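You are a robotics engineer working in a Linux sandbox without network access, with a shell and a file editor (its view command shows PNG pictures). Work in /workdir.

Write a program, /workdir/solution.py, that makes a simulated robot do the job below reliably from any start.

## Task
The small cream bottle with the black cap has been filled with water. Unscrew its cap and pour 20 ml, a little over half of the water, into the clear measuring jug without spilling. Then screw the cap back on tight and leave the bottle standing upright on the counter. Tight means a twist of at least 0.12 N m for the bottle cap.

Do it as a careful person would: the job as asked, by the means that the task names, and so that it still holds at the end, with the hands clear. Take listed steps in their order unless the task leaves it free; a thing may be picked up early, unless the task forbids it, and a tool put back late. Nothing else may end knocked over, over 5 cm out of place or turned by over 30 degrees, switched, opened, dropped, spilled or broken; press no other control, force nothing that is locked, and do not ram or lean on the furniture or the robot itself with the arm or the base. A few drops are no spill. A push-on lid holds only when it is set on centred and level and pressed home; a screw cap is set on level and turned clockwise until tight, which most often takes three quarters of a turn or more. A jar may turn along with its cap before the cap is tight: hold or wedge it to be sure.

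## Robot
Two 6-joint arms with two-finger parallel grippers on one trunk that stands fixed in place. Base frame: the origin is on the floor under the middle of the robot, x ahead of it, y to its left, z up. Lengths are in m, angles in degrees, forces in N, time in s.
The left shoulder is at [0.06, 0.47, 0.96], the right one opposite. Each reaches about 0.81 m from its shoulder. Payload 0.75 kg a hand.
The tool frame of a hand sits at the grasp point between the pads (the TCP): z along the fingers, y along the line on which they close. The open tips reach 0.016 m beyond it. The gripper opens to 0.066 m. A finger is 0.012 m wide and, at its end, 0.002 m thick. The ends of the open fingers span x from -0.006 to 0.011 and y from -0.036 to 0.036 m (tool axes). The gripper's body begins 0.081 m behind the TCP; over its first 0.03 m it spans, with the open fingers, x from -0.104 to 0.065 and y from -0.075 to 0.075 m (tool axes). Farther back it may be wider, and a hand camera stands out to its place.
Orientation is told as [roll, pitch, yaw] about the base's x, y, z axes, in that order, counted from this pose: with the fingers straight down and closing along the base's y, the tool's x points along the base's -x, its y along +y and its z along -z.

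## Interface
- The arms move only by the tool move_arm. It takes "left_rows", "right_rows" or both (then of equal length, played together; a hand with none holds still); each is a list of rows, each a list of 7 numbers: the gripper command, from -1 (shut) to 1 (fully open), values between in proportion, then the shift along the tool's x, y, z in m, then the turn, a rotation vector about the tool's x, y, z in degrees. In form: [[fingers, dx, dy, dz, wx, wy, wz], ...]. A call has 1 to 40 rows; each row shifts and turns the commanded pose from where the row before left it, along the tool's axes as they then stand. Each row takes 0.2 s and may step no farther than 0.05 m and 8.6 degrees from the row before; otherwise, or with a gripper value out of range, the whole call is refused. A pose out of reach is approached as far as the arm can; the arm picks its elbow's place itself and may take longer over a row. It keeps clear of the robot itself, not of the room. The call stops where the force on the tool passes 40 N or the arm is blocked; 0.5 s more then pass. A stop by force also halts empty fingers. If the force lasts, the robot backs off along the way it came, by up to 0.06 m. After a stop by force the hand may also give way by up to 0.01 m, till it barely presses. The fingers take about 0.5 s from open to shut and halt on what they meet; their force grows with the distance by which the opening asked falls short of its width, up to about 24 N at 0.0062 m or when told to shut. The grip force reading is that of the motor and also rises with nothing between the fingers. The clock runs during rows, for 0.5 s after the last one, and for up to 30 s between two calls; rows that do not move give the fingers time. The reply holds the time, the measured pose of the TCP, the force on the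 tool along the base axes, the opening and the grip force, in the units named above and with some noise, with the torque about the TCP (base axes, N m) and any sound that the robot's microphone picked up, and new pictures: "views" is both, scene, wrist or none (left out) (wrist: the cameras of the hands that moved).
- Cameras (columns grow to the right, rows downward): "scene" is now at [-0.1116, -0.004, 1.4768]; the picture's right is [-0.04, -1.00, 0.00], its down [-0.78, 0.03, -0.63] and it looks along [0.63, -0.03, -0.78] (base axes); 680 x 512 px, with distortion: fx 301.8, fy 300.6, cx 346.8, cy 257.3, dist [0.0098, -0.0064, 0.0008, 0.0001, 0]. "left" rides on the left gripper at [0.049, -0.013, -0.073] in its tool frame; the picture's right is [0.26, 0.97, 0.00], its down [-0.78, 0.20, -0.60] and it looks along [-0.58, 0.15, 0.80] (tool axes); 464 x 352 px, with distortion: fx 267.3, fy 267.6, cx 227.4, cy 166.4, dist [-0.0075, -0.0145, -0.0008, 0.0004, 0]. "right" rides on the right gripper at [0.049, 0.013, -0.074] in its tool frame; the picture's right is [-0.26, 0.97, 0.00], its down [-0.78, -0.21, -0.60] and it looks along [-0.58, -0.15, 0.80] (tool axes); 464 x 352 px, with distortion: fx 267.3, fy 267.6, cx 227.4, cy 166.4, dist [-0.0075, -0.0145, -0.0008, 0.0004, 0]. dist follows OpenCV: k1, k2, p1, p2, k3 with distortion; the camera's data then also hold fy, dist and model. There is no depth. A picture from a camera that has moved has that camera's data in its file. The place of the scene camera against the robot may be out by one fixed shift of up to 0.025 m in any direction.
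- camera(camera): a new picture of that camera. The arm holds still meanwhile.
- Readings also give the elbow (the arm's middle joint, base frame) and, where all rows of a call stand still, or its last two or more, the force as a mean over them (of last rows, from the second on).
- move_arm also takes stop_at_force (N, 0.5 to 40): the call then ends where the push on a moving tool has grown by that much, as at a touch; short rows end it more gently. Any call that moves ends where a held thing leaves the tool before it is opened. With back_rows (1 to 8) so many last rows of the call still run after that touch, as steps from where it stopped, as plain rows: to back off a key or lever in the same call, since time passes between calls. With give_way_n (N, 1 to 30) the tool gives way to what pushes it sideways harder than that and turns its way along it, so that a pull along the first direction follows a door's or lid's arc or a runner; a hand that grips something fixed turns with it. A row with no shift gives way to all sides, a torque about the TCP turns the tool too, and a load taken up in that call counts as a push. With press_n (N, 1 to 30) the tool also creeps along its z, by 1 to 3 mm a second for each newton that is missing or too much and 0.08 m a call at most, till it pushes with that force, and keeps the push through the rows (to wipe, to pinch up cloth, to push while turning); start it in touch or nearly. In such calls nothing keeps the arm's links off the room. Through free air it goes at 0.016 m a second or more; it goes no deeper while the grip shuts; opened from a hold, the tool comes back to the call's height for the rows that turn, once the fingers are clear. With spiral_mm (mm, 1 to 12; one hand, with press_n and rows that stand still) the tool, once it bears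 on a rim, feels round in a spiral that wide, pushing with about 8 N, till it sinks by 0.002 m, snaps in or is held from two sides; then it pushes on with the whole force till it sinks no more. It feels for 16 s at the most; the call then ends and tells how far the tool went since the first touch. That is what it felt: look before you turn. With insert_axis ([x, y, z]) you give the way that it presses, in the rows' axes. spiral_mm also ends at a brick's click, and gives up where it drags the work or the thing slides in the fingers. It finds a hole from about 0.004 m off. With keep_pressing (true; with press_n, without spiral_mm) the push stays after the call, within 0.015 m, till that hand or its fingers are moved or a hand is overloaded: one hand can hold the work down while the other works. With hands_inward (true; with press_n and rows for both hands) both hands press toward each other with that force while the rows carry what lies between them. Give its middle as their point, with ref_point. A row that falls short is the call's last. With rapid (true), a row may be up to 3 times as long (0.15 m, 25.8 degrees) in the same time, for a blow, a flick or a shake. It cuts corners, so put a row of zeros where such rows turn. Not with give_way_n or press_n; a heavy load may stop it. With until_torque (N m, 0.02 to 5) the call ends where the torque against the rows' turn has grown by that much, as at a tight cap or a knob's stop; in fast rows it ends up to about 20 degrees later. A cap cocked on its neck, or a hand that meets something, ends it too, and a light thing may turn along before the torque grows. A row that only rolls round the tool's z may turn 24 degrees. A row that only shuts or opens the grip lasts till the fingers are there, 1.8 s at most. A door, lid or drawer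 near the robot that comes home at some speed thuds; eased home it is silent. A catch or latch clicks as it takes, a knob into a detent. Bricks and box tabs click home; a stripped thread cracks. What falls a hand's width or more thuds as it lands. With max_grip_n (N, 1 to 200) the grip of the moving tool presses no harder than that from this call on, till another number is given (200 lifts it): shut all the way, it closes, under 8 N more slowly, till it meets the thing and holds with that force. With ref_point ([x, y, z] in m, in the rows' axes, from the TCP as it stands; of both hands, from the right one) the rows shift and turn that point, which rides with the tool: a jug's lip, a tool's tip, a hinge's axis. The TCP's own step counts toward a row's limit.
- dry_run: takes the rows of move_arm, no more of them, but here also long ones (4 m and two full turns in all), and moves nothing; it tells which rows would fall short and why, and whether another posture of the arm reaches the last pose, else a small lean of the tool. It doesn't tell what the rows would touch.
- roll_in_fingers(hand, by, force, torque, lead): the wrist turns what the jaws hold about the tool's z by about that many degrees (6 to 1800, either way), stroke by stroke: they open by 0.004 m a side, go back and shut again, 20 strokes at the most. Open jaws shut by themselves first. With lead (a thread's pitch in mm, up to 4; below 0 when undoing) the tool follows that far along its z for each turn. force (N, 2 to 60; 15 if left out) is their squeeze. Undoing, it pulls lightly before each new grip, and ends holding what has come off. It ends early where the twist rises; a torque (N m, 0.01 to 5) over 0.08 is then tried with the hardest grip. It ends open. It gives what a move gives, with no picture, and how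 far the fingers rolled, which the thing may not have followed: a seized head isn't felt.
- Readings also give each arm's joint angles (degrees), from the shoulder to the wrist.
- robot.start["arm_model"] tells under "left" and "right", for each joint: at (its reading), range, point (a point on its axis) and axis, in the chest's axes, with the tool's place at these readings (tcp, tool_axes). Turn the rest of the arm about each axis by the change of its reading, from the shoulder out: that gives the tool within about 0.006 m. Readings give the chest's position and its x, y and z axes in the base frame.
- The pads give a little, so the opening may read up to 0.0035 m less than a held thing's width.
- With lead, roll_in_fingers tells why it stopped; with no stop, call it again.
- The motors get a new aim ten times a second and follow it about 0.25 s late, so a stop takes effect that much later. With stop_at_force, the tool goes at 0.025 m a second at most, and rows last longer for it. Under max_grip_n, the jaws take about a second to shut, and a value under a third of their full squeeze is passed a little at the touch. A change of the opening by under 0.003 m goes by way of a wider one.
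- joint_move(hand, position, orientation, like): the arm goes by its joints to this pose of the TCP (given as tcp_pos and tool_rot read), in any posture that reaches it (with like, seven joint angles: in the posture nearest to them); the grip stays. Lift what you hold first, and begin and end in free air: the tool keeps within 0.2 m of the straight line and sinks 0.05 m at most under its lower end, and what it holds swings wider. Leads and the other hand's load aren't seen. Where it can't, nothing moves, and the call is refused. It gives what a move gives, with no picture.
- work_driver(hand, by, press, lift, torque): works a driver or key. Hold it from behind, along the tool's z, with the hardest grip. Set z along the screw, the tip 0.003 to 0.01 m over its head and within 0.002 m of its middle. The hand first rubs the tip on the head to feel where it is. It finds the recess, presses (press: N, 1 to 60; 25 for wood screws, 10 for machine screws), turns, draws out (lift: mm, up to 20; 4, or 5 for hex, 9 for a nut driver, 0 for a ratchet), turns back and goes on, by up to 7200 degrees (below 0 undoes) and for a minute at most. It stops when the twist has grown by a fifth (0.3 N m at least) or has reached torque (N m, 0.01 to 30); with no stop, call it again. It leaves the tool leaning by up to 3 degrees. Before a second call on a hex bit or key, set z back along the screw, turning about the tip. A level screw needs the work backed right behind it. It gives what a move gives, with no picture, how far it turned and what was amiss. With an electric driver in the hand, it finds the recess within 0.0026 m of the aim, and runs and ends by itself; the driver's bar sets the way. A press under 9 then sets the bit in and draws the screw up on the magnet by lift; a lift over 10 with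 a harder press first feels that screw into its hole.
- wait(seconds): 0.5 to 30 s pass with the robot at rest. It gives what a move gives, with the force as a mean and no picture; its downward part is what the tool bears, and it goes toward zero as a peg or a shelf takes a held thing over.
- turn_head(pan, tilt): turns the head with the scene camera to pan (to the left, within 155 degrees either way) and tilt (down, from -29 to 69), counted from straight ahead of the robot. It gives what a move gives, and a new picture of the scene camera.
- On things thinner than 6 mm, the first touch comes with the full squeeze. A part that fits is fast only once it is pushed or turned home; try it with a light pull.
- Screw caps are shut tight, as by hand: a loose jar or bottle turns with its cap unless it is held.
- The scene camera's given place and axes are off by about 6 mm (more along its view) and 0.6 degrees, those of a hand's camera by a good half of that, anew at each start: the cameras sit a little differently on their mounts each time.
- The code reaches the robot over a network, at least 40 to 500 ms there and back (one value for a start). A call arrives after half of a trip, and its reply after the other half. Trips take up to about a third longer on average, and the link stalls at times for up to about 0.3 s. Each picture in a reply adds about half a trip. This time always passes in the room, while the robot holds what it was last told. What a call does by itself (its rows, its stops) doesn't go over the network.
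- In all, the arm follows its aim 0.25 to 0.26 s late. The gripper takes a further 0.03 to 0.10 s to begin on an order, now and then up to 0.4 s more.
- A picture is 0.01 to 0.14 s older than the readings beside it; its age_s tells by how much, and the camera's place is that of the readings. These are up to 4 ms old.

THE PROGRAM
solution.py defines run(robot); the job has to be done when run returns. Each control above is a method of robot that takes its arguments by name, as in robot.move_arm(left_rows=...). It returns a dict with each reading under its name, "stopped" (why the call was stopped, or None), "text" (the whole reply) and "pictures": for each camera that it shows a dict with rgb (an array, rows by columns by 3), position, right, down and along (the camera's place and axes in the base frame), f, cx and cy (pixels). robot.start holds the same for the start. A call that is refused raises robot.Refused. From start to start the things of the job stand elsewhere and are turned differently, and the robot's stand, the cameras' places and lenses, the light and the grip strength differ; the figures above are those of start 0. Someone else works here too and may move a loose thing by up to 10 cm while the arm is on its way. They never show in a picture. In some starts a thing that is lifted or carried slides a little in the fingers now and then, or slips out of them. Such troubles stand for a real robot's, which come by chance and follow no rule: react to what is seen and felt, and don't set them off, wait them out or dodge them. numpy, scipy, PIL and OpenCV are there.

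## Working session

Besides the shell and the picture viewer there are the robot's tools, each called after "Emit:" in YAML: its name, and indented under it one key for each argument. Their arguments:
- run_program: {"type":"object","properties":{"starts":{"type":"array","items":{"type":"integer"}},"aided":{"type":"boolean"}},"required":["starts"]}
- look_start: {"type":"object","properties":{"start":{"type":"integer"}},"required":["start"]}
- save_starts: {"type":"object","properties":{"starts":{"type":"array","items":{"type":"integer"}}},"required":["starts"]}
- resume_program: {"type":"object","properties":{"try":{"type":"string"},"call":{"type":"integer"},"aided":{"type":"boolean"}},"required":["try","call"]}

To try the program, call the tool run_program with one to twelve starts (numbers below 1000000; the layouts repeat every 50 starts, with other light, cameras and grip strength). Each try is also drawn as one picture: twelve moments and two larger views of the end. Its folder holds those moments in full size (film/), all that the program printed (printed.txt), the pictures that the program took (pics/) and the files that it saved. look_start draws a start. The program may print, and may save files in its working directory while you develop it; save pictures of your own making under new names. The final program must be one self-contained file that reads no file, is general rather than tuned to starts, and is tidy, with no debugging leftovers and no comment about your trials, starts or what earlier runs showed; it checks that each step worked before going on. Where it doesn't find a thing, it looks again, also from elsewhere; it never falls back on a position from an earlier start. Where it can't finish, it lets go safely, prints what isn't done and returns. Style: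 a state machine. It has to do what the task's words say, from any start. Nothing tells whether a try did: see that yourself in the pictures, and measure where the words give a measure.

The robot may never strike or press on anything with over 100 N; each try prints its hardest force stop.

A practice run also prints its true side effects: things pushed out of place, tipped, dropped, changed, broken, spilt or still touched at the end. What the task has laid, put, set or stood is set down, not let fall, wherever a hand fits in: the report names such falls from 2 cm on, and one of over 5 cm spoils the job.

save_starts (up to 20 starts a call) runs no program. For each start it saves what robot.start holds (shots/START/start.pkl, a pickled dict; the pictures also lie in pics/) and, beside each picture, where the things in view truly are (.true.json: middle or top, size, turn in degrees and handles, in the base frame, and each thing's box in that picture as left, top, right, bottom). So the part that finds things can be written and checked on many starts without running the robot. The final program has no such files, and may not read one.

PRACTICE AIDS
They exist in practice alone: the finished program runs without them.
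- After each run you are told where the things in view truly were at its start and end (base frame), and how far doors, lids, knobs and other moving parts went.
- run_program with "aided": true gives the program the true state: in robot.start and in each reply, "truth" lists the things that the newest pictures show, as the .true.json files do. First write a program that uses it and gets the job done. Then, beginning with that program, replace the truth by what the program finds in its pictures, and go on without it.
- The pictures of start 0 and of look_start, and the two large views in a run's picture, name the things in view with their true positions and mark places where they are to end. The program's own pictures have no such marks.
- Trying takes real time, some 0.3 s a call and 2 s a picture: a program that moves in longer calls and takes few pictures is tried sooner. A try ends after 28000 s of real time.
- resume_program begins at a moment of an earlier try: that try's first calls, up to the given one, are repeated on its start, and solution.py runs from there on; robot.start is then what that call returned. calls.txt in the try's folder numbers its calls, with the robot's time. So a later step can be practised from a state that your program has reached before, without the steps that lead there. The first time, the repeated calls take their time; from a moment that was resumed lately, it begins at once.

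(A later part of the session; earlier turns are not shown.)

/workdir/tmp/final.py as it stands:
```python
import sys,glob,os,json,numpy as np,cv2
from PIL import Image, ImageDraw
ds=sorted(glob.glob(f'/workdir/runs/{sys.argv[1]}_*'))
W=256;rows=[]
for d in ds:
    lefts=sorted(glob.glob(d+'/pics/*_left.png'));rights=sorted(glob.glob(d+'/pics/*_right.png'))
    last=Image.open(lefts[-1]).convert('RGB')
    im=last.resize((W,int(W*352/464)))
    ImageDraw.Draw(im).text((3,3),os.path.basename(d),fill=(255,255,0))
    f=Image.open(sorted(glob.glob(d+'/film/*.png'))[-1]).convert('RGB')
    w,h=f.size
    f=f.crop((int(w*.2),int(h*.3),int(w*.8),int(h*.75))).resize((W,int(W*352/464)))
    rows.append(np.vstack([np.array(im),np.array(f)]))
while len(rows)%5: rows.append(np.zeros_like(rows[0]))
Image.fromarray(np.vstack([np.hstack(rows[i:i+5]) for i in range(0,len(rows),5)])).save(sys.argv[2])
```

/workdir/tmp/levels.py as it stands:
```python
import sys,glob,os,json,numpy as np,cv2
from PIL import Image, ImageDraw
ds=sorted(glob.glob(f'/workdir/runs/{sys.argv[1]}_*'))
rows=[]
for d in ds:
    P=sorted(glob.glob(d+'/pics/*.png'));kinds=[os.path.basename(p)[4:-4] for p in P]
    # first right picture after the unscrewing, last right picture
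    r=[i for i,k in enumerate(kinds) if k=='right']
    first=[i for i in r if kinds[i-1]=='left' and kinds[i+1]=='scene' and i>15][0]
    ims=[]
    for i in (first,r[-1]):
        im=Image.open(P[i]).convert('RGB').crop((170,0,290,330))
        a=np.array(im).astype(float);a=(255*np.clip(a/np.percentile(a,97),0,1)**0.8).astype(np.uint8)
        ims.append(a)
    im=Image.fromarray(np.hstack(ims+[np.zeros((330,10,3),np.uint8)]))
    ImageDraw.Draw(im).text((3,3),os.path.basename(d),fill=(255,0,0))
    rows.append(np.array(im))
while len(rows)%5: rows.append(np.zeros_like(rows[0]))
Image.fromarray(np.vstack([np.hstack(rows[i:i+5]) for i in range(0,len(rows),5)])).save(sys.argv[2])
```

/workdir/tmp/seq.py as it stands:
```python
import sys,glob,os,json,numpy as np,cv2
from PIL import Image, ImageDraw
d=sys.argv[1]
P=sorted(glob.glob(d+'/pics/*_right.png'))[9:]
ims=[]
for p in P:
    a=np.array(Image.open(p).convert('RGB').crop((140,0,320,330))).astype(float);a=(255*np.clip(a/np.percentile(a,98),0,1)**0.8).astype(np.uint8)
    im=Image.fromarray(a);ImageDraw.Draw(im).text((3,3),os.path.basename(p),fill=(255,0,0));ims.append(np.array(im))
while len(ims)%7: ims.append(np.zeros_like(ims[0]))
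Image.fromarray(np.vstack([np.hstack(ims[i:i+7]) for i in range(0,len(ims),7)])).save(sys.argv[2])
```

Emit:
run_program:
  starts: [80,81,82,83,84,85,86,87,88,89,90,91]

```text
start 80: the program ran to its end; ended at 461 s after 271 calls; force stops 0; side effects: none; picture: runs/063_start80/film.png
truly, at the start (base frame, m): shower gel bottle middle [0.487, 0.268, 0.845], turned 124.0 degrees; measuring jug middle [0.483, -0.087, 0.872], turned 65.0 degrees; bottle cap middle [0.487, 0.268, 0.886], turned 124.0 degrees
truly, at the end (base frame, m): shower gel bottle middle [0.467, 0.258, 0.845], turned 177.0 degrees; measuring jug middle [0.483, -0.087, 0.872], turned 65.0 degrees; bottle cap middle [0.467, 0.258, 0.886], turned 77.0 degrees
Done; about 20 ml were poured.

start 81: the program ran to its end; ended at 526 s after 273 calls; force stops 0; side effects: none; picture: runs/063_start81/film.png
truly, at the start (base frame, m): shower gel bottle middle [0.46, 0.152, 0.845], turned -118.0 degrees; measuring jug middle [0.319, -0.086, 0.872], turned -166.0 degrees; bottle cap middle [0.46, 0.152, 0.886], turned -118.0 degrees
truly, at the end (base frame, m): shower gel bottle middle [0.44, 0.176, 0.845], turned 179.0 degrees; measuring jug middle [0.319, -0.086, 0.872], turned -166.0 degrees; cleaning cloth middle [0.636, -0.245, 0.818]; bottle cap middle [0.44, 0.176, 0.886], turned 75.0 degrees; round tray middle [0.642, -0.245, 0.815], turned -90.0 degrees
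truly, parts that move: basin stopper slides from 0 (shut) to 13 (open) mm: 13 at the start, 13 to 13 on the way, 13 at the end
Done; about 20 ml were poured.

start 82: the program ran to its end; ended at 536 s after 288 calls; force stops 0; side effects: none; picture: runs/063_start82/film.png
truly, at the start (base frame, m): shower gel bottle middle [0.385, 0.171, 0.845], turned -90.0 degrees; measuring jug middle [0.453, -0.023, 0.872], turned 84.0 degrees; bottle cap middle [0.385, 0.171, 0.886], turned -90.0 degrees
truly, at the end (base frame, m): shower gel bottle middle [0.392, 0.165, 0.845], turned 161.0 degrees; measuring jug middle [0.453, -0.023, 0.872], turned 84.0 degrees; bottle cap middle [0.392, 0.165, 0.886], turned 77.0 degrees; cleaning cloth middle [0.686, -0.245, 0.818]
Done; about 20 ml were poured.

start 83: the program ran to its end; ended at 568 s after 278 calls; force stops 0; side effects: none; picture: runs/063_start83/film.png
truly, at the start (base frame, m): shower gel bottle middle [0.313, 0.064, 0.845], turned 112.0 degrees; measuring jug middle [0.464, 0.027, 0.872], turned 138.0 degrees; bottle cap middle [0.313, 0.064, 0.886], turned 112.0 degrees
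truly, at the end (base frame, m): shower gel bottle middle [0.288, 0.076, 0.845], turned 138.0 degrees; measuring jug middle [0.464, 0.027, 0.872], turned 139.0 degrees; cleaning cloth middle [0.686, -0.245, 0.818]
truly, parts that move: towel ring turns from 0 (shut) to 100 (open) degrees: 0 at the start, 0 to 0 on the way, 0 at the end
Done; about 20 ml were poured.

start 84: the program ran to its end; ended at 461 s after 280 calls; force stops 0; side effects: none; picture: runs/063_start84/film.png
truly, at the start (base frame, m): shower gel bottle middle [0.354, 0.321, 0.845], turned 172.0 degrees; measuring jug middle [0.354, 0.053, 0.872], turned 162.0 degrees; bottle cap middle [0.354, 0.321, 0.886], turned 172.0 degrees
truly, at the end (base frame, m): shower gel bottle middle [0.366, 0.321, 0.845], turned 178.0 degrees; measuring jug middle [0.354, 0.053, 0.872], turned 162.0 degrees; bottle cap middle [0.366, 0.321, 0.886], turned 72.0 degrees; cleaning cloth middle [0.686, -0.195, 0.818]
Done; about 20 ml were poured.

start 85: the program ran to its end; ended at 474 s after 282 calls; force stops 0; side effects: none; picture: runs/063_start85/film.png
truly, at the start (base frame, m): shower gel bottle middle [0.397, 0.046, 0.845], turned 136.0 degrees; measuring jug middle [0.356, -0.129, 0.872], turned -1.0 degrees; bottle cap middle [0.397, 0.046, 0.886], turned 136.0 degrees
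truly, at the end (base frame, m): shower gel bottle middle [0.359, 0.097, 0.845], turned 167.0 degrees; measuring jug middle [0.356, -0.129, 0.872], turned -1.0 degrees; cleaning cloth middle [0.636, -0.245, 0.818]; round tray middle [0.642, -0.245, 0.815], turned -90.0 degrees
Done; about 20 ml were poured.

start 86: the program ran to its end; ended at 491 s after 288 calls; force stops 0; side effects: none; picture: runs/063_start86/film.png
truly, at the start (base frame, m): shower gel bottle middle [0.392, 0.186, 0.845], turned -8.0 degrees; measuring jug middle [0.307, -0.011, 0.872], turned -126.0 degrees; bottle cap middle [0.392, 0.186, 0.886], turned -8.0 degrees
truly, at the end (base frame, m): shower gel bottle middle [0.386, 0.185, 0.845], turned 161.0 degrees; measuring jug middle [0.307, -0.011, 0.872], turned -126.0 degrees; bottle cap middle [0.386, 0.185, 0.886], turned 40.0 degrees; cleaning cloth middle [0.636, -0.245, 0.818]; round tray middle [0.642, -0.245, 0.815], turned -90.0 degrees
Done; about 20 ml were poured.

start 87: the program ran to its end; ended at 744 s after 371 calls; force stops 0; side effects: none; picture: runs/063_start87/film.png
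truly, at the start (base frame, m): shower gel bottle middle [0.285, 0.002, 0.845], turned -77.0 degrees; measuring jug middle [0.367, -0.139, 0.872], turned -116.0 degrees; bottle cap middle [0.285, 0.002, 0.886], turned -77.0 degrees
truly, at the end (base frame, m): shower gel bottle middle [0.291, 0.078, 0.845], turned 143.0 degrees; measuring jug middle [0.367, -0.139, 0.872], turned -116.0 degrees; cleaning cloth middle [0.636, -0.295, 0.818]; round tray middle [0.642, -0.295, 0.815], turned -90.0 degrees; squeegee middle [0.553, 0.618, 0.812], turned 90.0 degrees
truly, parts that move: towel ring turns from 0 (shut) to 100 (open) degrees: 0 at the start, 0 to 0 on the way, 0 at the end
Done; about 20 ml were poured.

start 88: the program ran to its end; ended at 499 s after 281 calls; force stops 0; side effects: none; picture: runs/063_start88/film.png
truly, at the start (base frame, m): shower gel bottle middle [0.518, 0.249, 0.845], turned 80.0 degrees; measuring jug middle [0.446, -0.123, 0.872], turned -87.0 degrees; bottle cap middle [0.518, 0.249, 0.886], turned 80.0 degrees
truly, at the end (base frame, m): shower gel bottle middle [0.487, 0.256, 0.845], turned -176.0 degrees; measuring jug middle [0.446, -0.123, 0.872], turned -87.0 degrees; bottle cap middle [0.487, 0.256, 0.886], turned 82.0 degrees
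Done; about 20 ml were poured.

start 89: the program ran to its end; ended at 633 s after 358 calls; force stops 0; side effects: none; picture: runs/063_start89/film.png
truly, at the start (base frame, m): shower gel bottle middle [0.502, 0.146, 0.845], turned 66.0 degrees; measuring jug middle [0.414, -0.255, 0.872], turned -59.0 degrees; bottle cap middle [0.502, 0.146, 0.886], turned 66.0 degrees
truly, at the end (base frame, m): shower gel bottle middle [0.416, 0.186, 0.845], turned 159.0 degrees; measuring jug middle [0.414, -0.255, 0.872], turned -59.0 degrees; bottle cap middle [0.416, 0.186, 0.886], turned 37.0 degrees; cleaning cloth middle [0.736, -0.296, 0.818]; round tray middle [0.742, -0.295, 0.815], turned -90.0 degrees
truly, parts that move: towel ring turns from 0 (shut) to 100 (open) degrees: 0 at the start, 0 to 0 on the way, 0 at the end
Done; about 20 ml were poured.

start 90: the program ran to its end; ended at 455 s after 278 calls; force stops 0; side effects: none; picture: runs/063_start90/film.png
truly, at the start (base frame, m): shower gel bottle middle [0.353, 0.217, 0.845], turned -175.0 degrees; measuring jug middle [0.359, -0.091, 0.872], turned -50.0 degrees; bottle cap middle [0.353, 0.217, 0.886], turned -175.0 degrees
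truly, at the end (base frame, m): shower gel bottle middle [0.344, 0.21, 0.845], turned 159.0 degrees; measuring jug middle [0.359, -0.091, 0.872], turned -50.0 degrees; bottle cap middle [0.344, 0.21, 0.886], turned 33.0 degrees; cleaning cloth middle [0.686, -0.245, 0.818]; round tray middle [0.692, -0.245, 0.815], turned -90.0 degrees
Done; about 20 ml were poured.

start 91: the program ran to its end; ended at 565 s after 270 calls; force stops 0; side effects: none; picture: runs/063_start91/film.png
truly, at the start (base frame, m): shower gel bottle middle [0.337, 0.089, 0.845], turned -120.0 degrees; measuring jug middle [0.411, -0.096, 0.872], turned -86.0 degrees; bottle cap middle [0.337, 0.089, 0.886], turned -120.0 degrees
truly, at the end (base frame, m): shower gel bottle middle [0.335, 0.123, 0.845], turned 152.0 degrees; measuring jug middle [0.411, -0.096, 0.872], turned -86.0 degrees; cleaning cloth middle [0.736, -0.296, 0.818]; bottle cap middle [0.335, 0.123, 0.886], turned 47.0 degrees; round tray middle [0.742, -0.295, 0.815], turned -90.0 degrees
Done; about 20 ml were poured.
```

```bash
cd /workdir && ./py tmp/final.py 063 tmp/final63.png; ./py tmp/levels.py 063 tmp/lev63.png; ls runs/063_start87/pics | grep png | tr '\n' ' '; ./py tmp/seq.py runs/063_start87 tmp/seq87.png
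```

```text
000_left.png 000_right.png 000_scene.png 002_left.png 005_right.png 007_right.png 008_scene.png 009_scene.png 012_left.png 013_scene.png 019_left.png 024_left.png 038_left.png 042_left.png 047_left.png 048_scene.png 049_scene.png 075_left.png 078_left.png 082_scene.png 083_scene.png 085_left.png 086_scene.png 092_left.png 096_left.png 106_left.png 109_left.png 115_left.png 120_right.png 124_right.png 129_right.png 131_right.png 133_right.png 136_right.png 138_right.png 159_left.png 162_left.png 166_left.png 172_left.png 179_left.png 181_right.png 183_scene.png 185_right.png 186_scene.png 187_right.png 191_scene.png 196_right.png 197_scene.png 202_right.png 203_scene.png 208_right.png 209_scene.png 214_right.png 215_scene.png 220_right.png 223_right.png 229_left.png 233_left.png 243_left.png 253_left.png 277_left.png 287_left.png 297_left.png 301_left.png 311_left.png 316_left.png 360_left.png 371_left.png 377_left.png 383_left.png 384_scene.png 385_scene.png 406_left.png 408_left.png 
```

View /workdir/runs/063_start87/film.png

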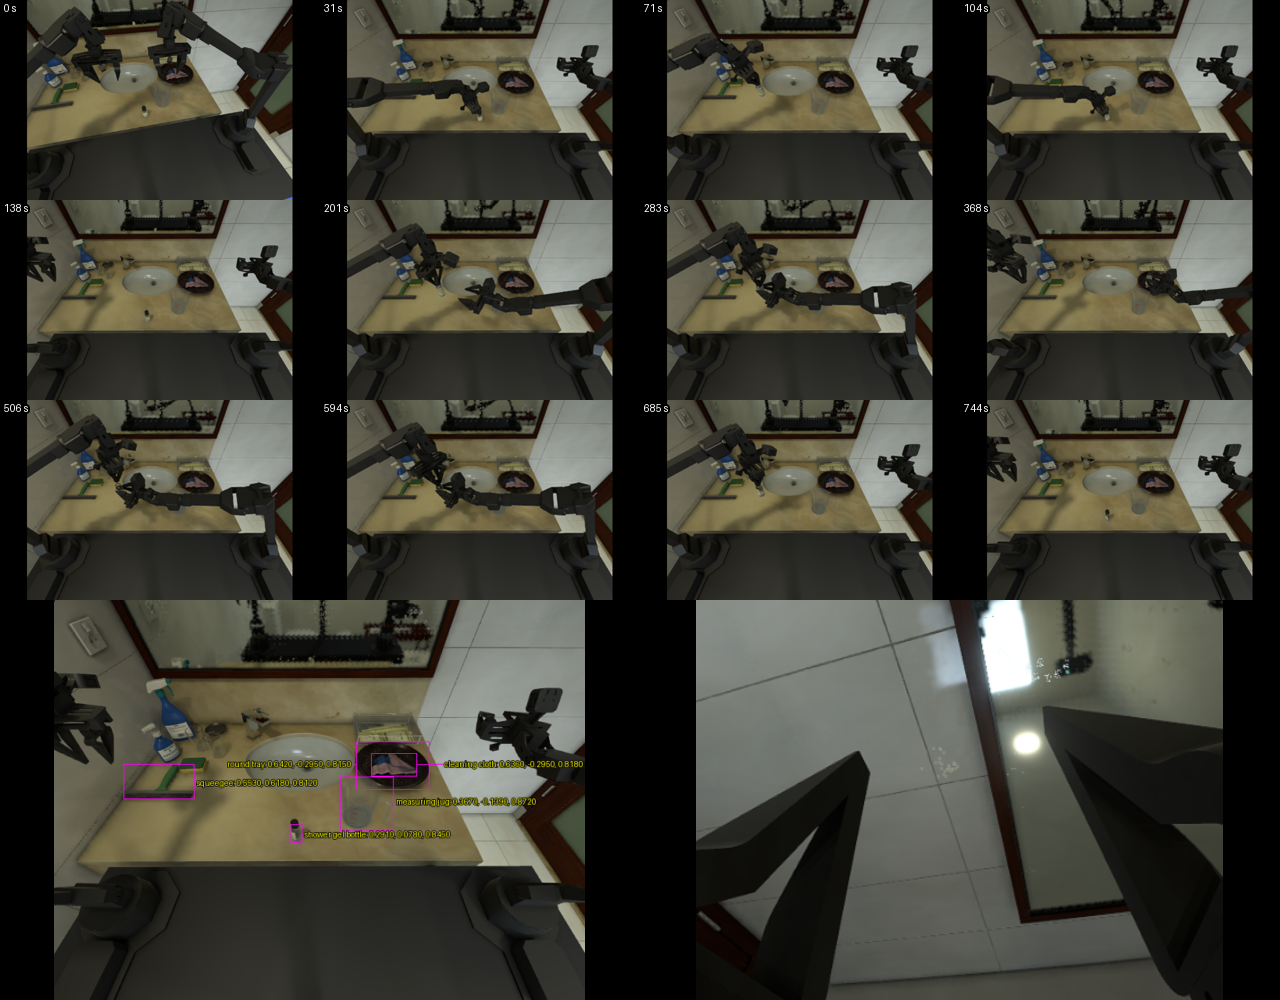

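View /workdir/tmp/lev63.png

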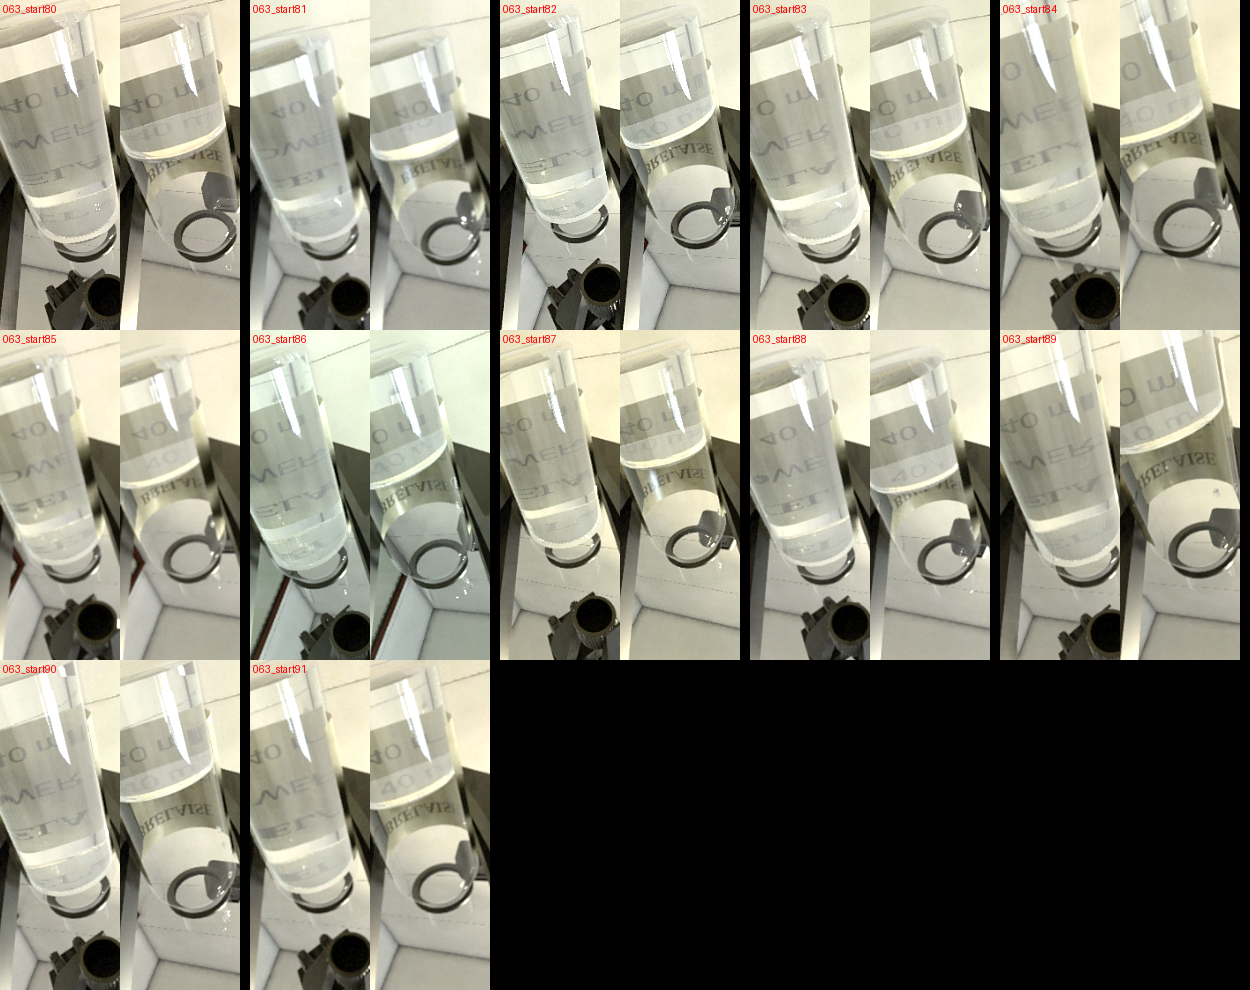

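View /workdir/tmp/final63.png

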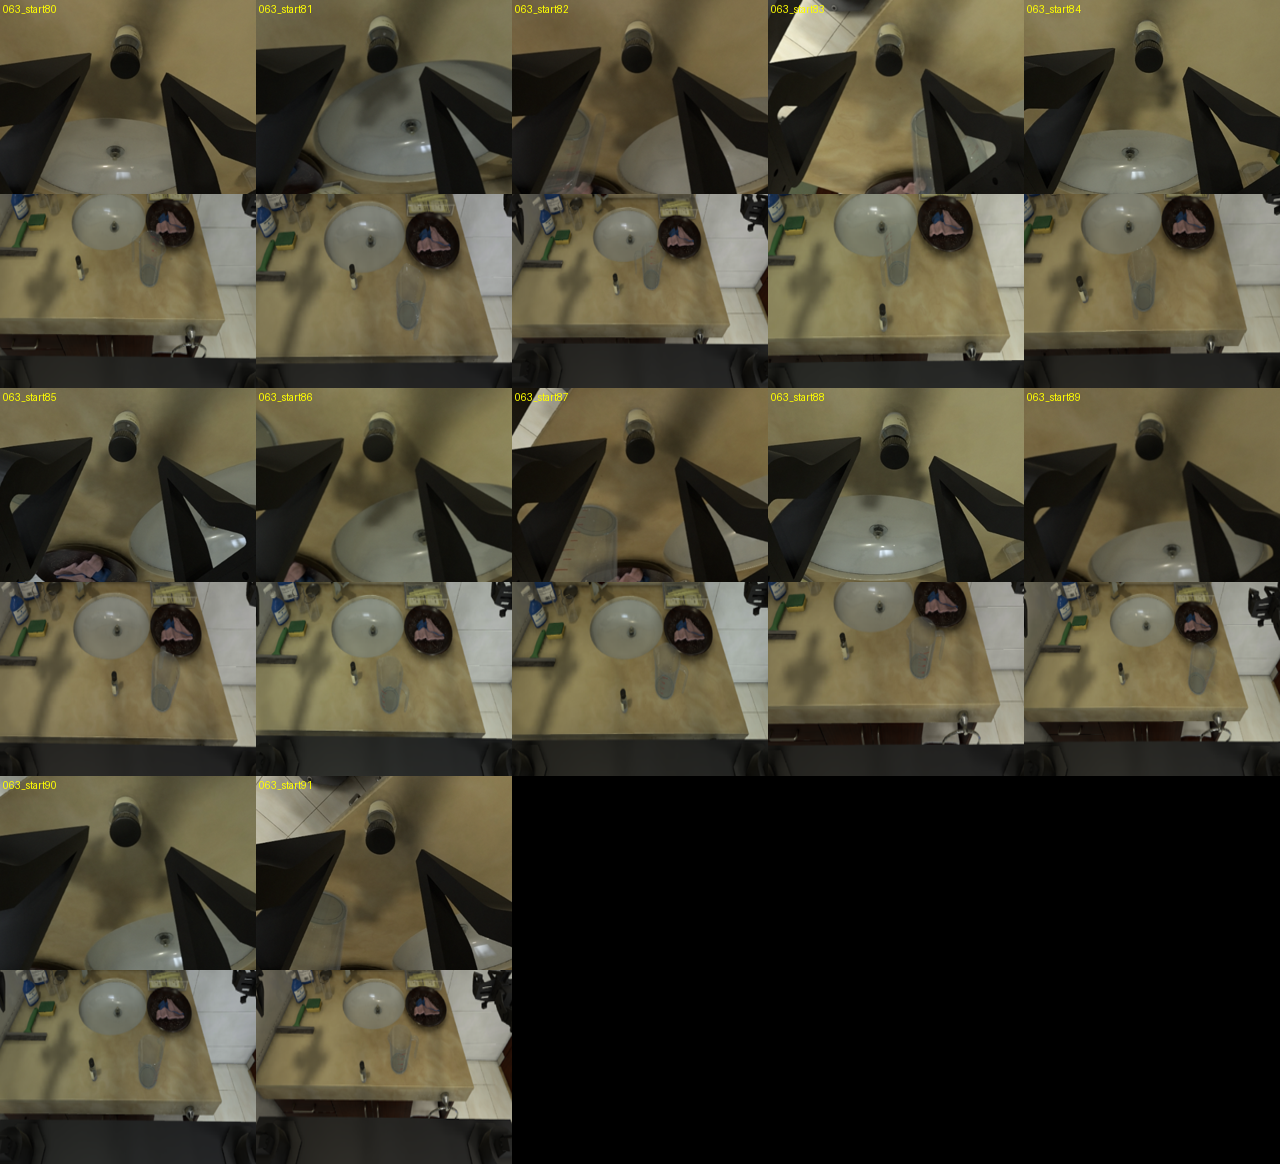

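```bash
cd /workdir && md5sum solution.py runs/063_start91/solution.py && grep -n "#" solution.py; grep -n "^import\|^from\|open(\|pickle\|truth\|aided" solution.py; grep -h Setback runs/056*/printed.txt runs/057*/printed.txt runs/063*/printed.txt; cat runs/056*/printed.txt runs/057*/printed.txt runs/063*/printed.txt | grep -v Setback | sort | uniq -c
```

```text
b07e67dbc1d2cb7669a5d8904a81510e  solution.py
b07e67dbc1d2cb7669a5d8904a81510e  runs/063_start91/solution.py
129:    # How readily each joint is used for a fine correction (degrees).
131:    # Friction is greater upward than downward, so a joint rests a little off its band's middle.
478:# Straight edges of a finger as the hand's camera sees them, in mm: x, distance behind the
479:# pad's face and z of both ends, then the way outward.
548:# The cap, and the dark ring on the bottle's neck, from the middle of the shut cap's top.
809:# Tilts of the right hand in degrees, and about how much more runs out for each further degree.
812:# The twist to reach in N m: what is asked, with a margin for the reading's noise and friction.
814:# The left wrist rolls this many degrees to either side.
816:# Where the cap is held for both hands, the left hand's yaw there, and where the right one grips.
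820:# For carrying, the left fingers reach this much past the cap, over the ring on the neck.
839:        # Where the jug's foot is and where the cap was found, and errors in seeing and reaching them.
842:        # The cap's pose in each tool's frame, and the left tool's lean from the bottle's axis.
844:        # The poses of the cap, and of the left and right tools, when the bottle is opened.
846:        # The water's level at first and now, and what has been poured.
848:        # The deepest tilt so far, and how much deeper the next one is to be.
859:    # Looking
946:    # Choosing poses
1013:    # Motions that several states share
1058:            # Friction alone can halt the arm, but not once its command lies well below it and it feels a push.
1079:    # States
1134:        # The two arms' readings disagree by centimetres, mostly sideways; each new try looks from elsewhere.
7:from collections import Counter
8:from itertools import product
10:import cv2
11:import numpy as np
12:from scipy.ndimage import gaussian_filter1d, map_coordinates
13:from scipy.optimize import minimize
14:from scipy.spatial.transform import Rotation
Setback in put_down: the cap clings to a finger.
Setback in carry: the left arm was stopped: stopped in row 10 (left hand): the held thing left the tool; the commanded pose is now the measured one.
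     28 Done; about 20 ml were poured.
      4 Done; about 21 ml were poured.
```

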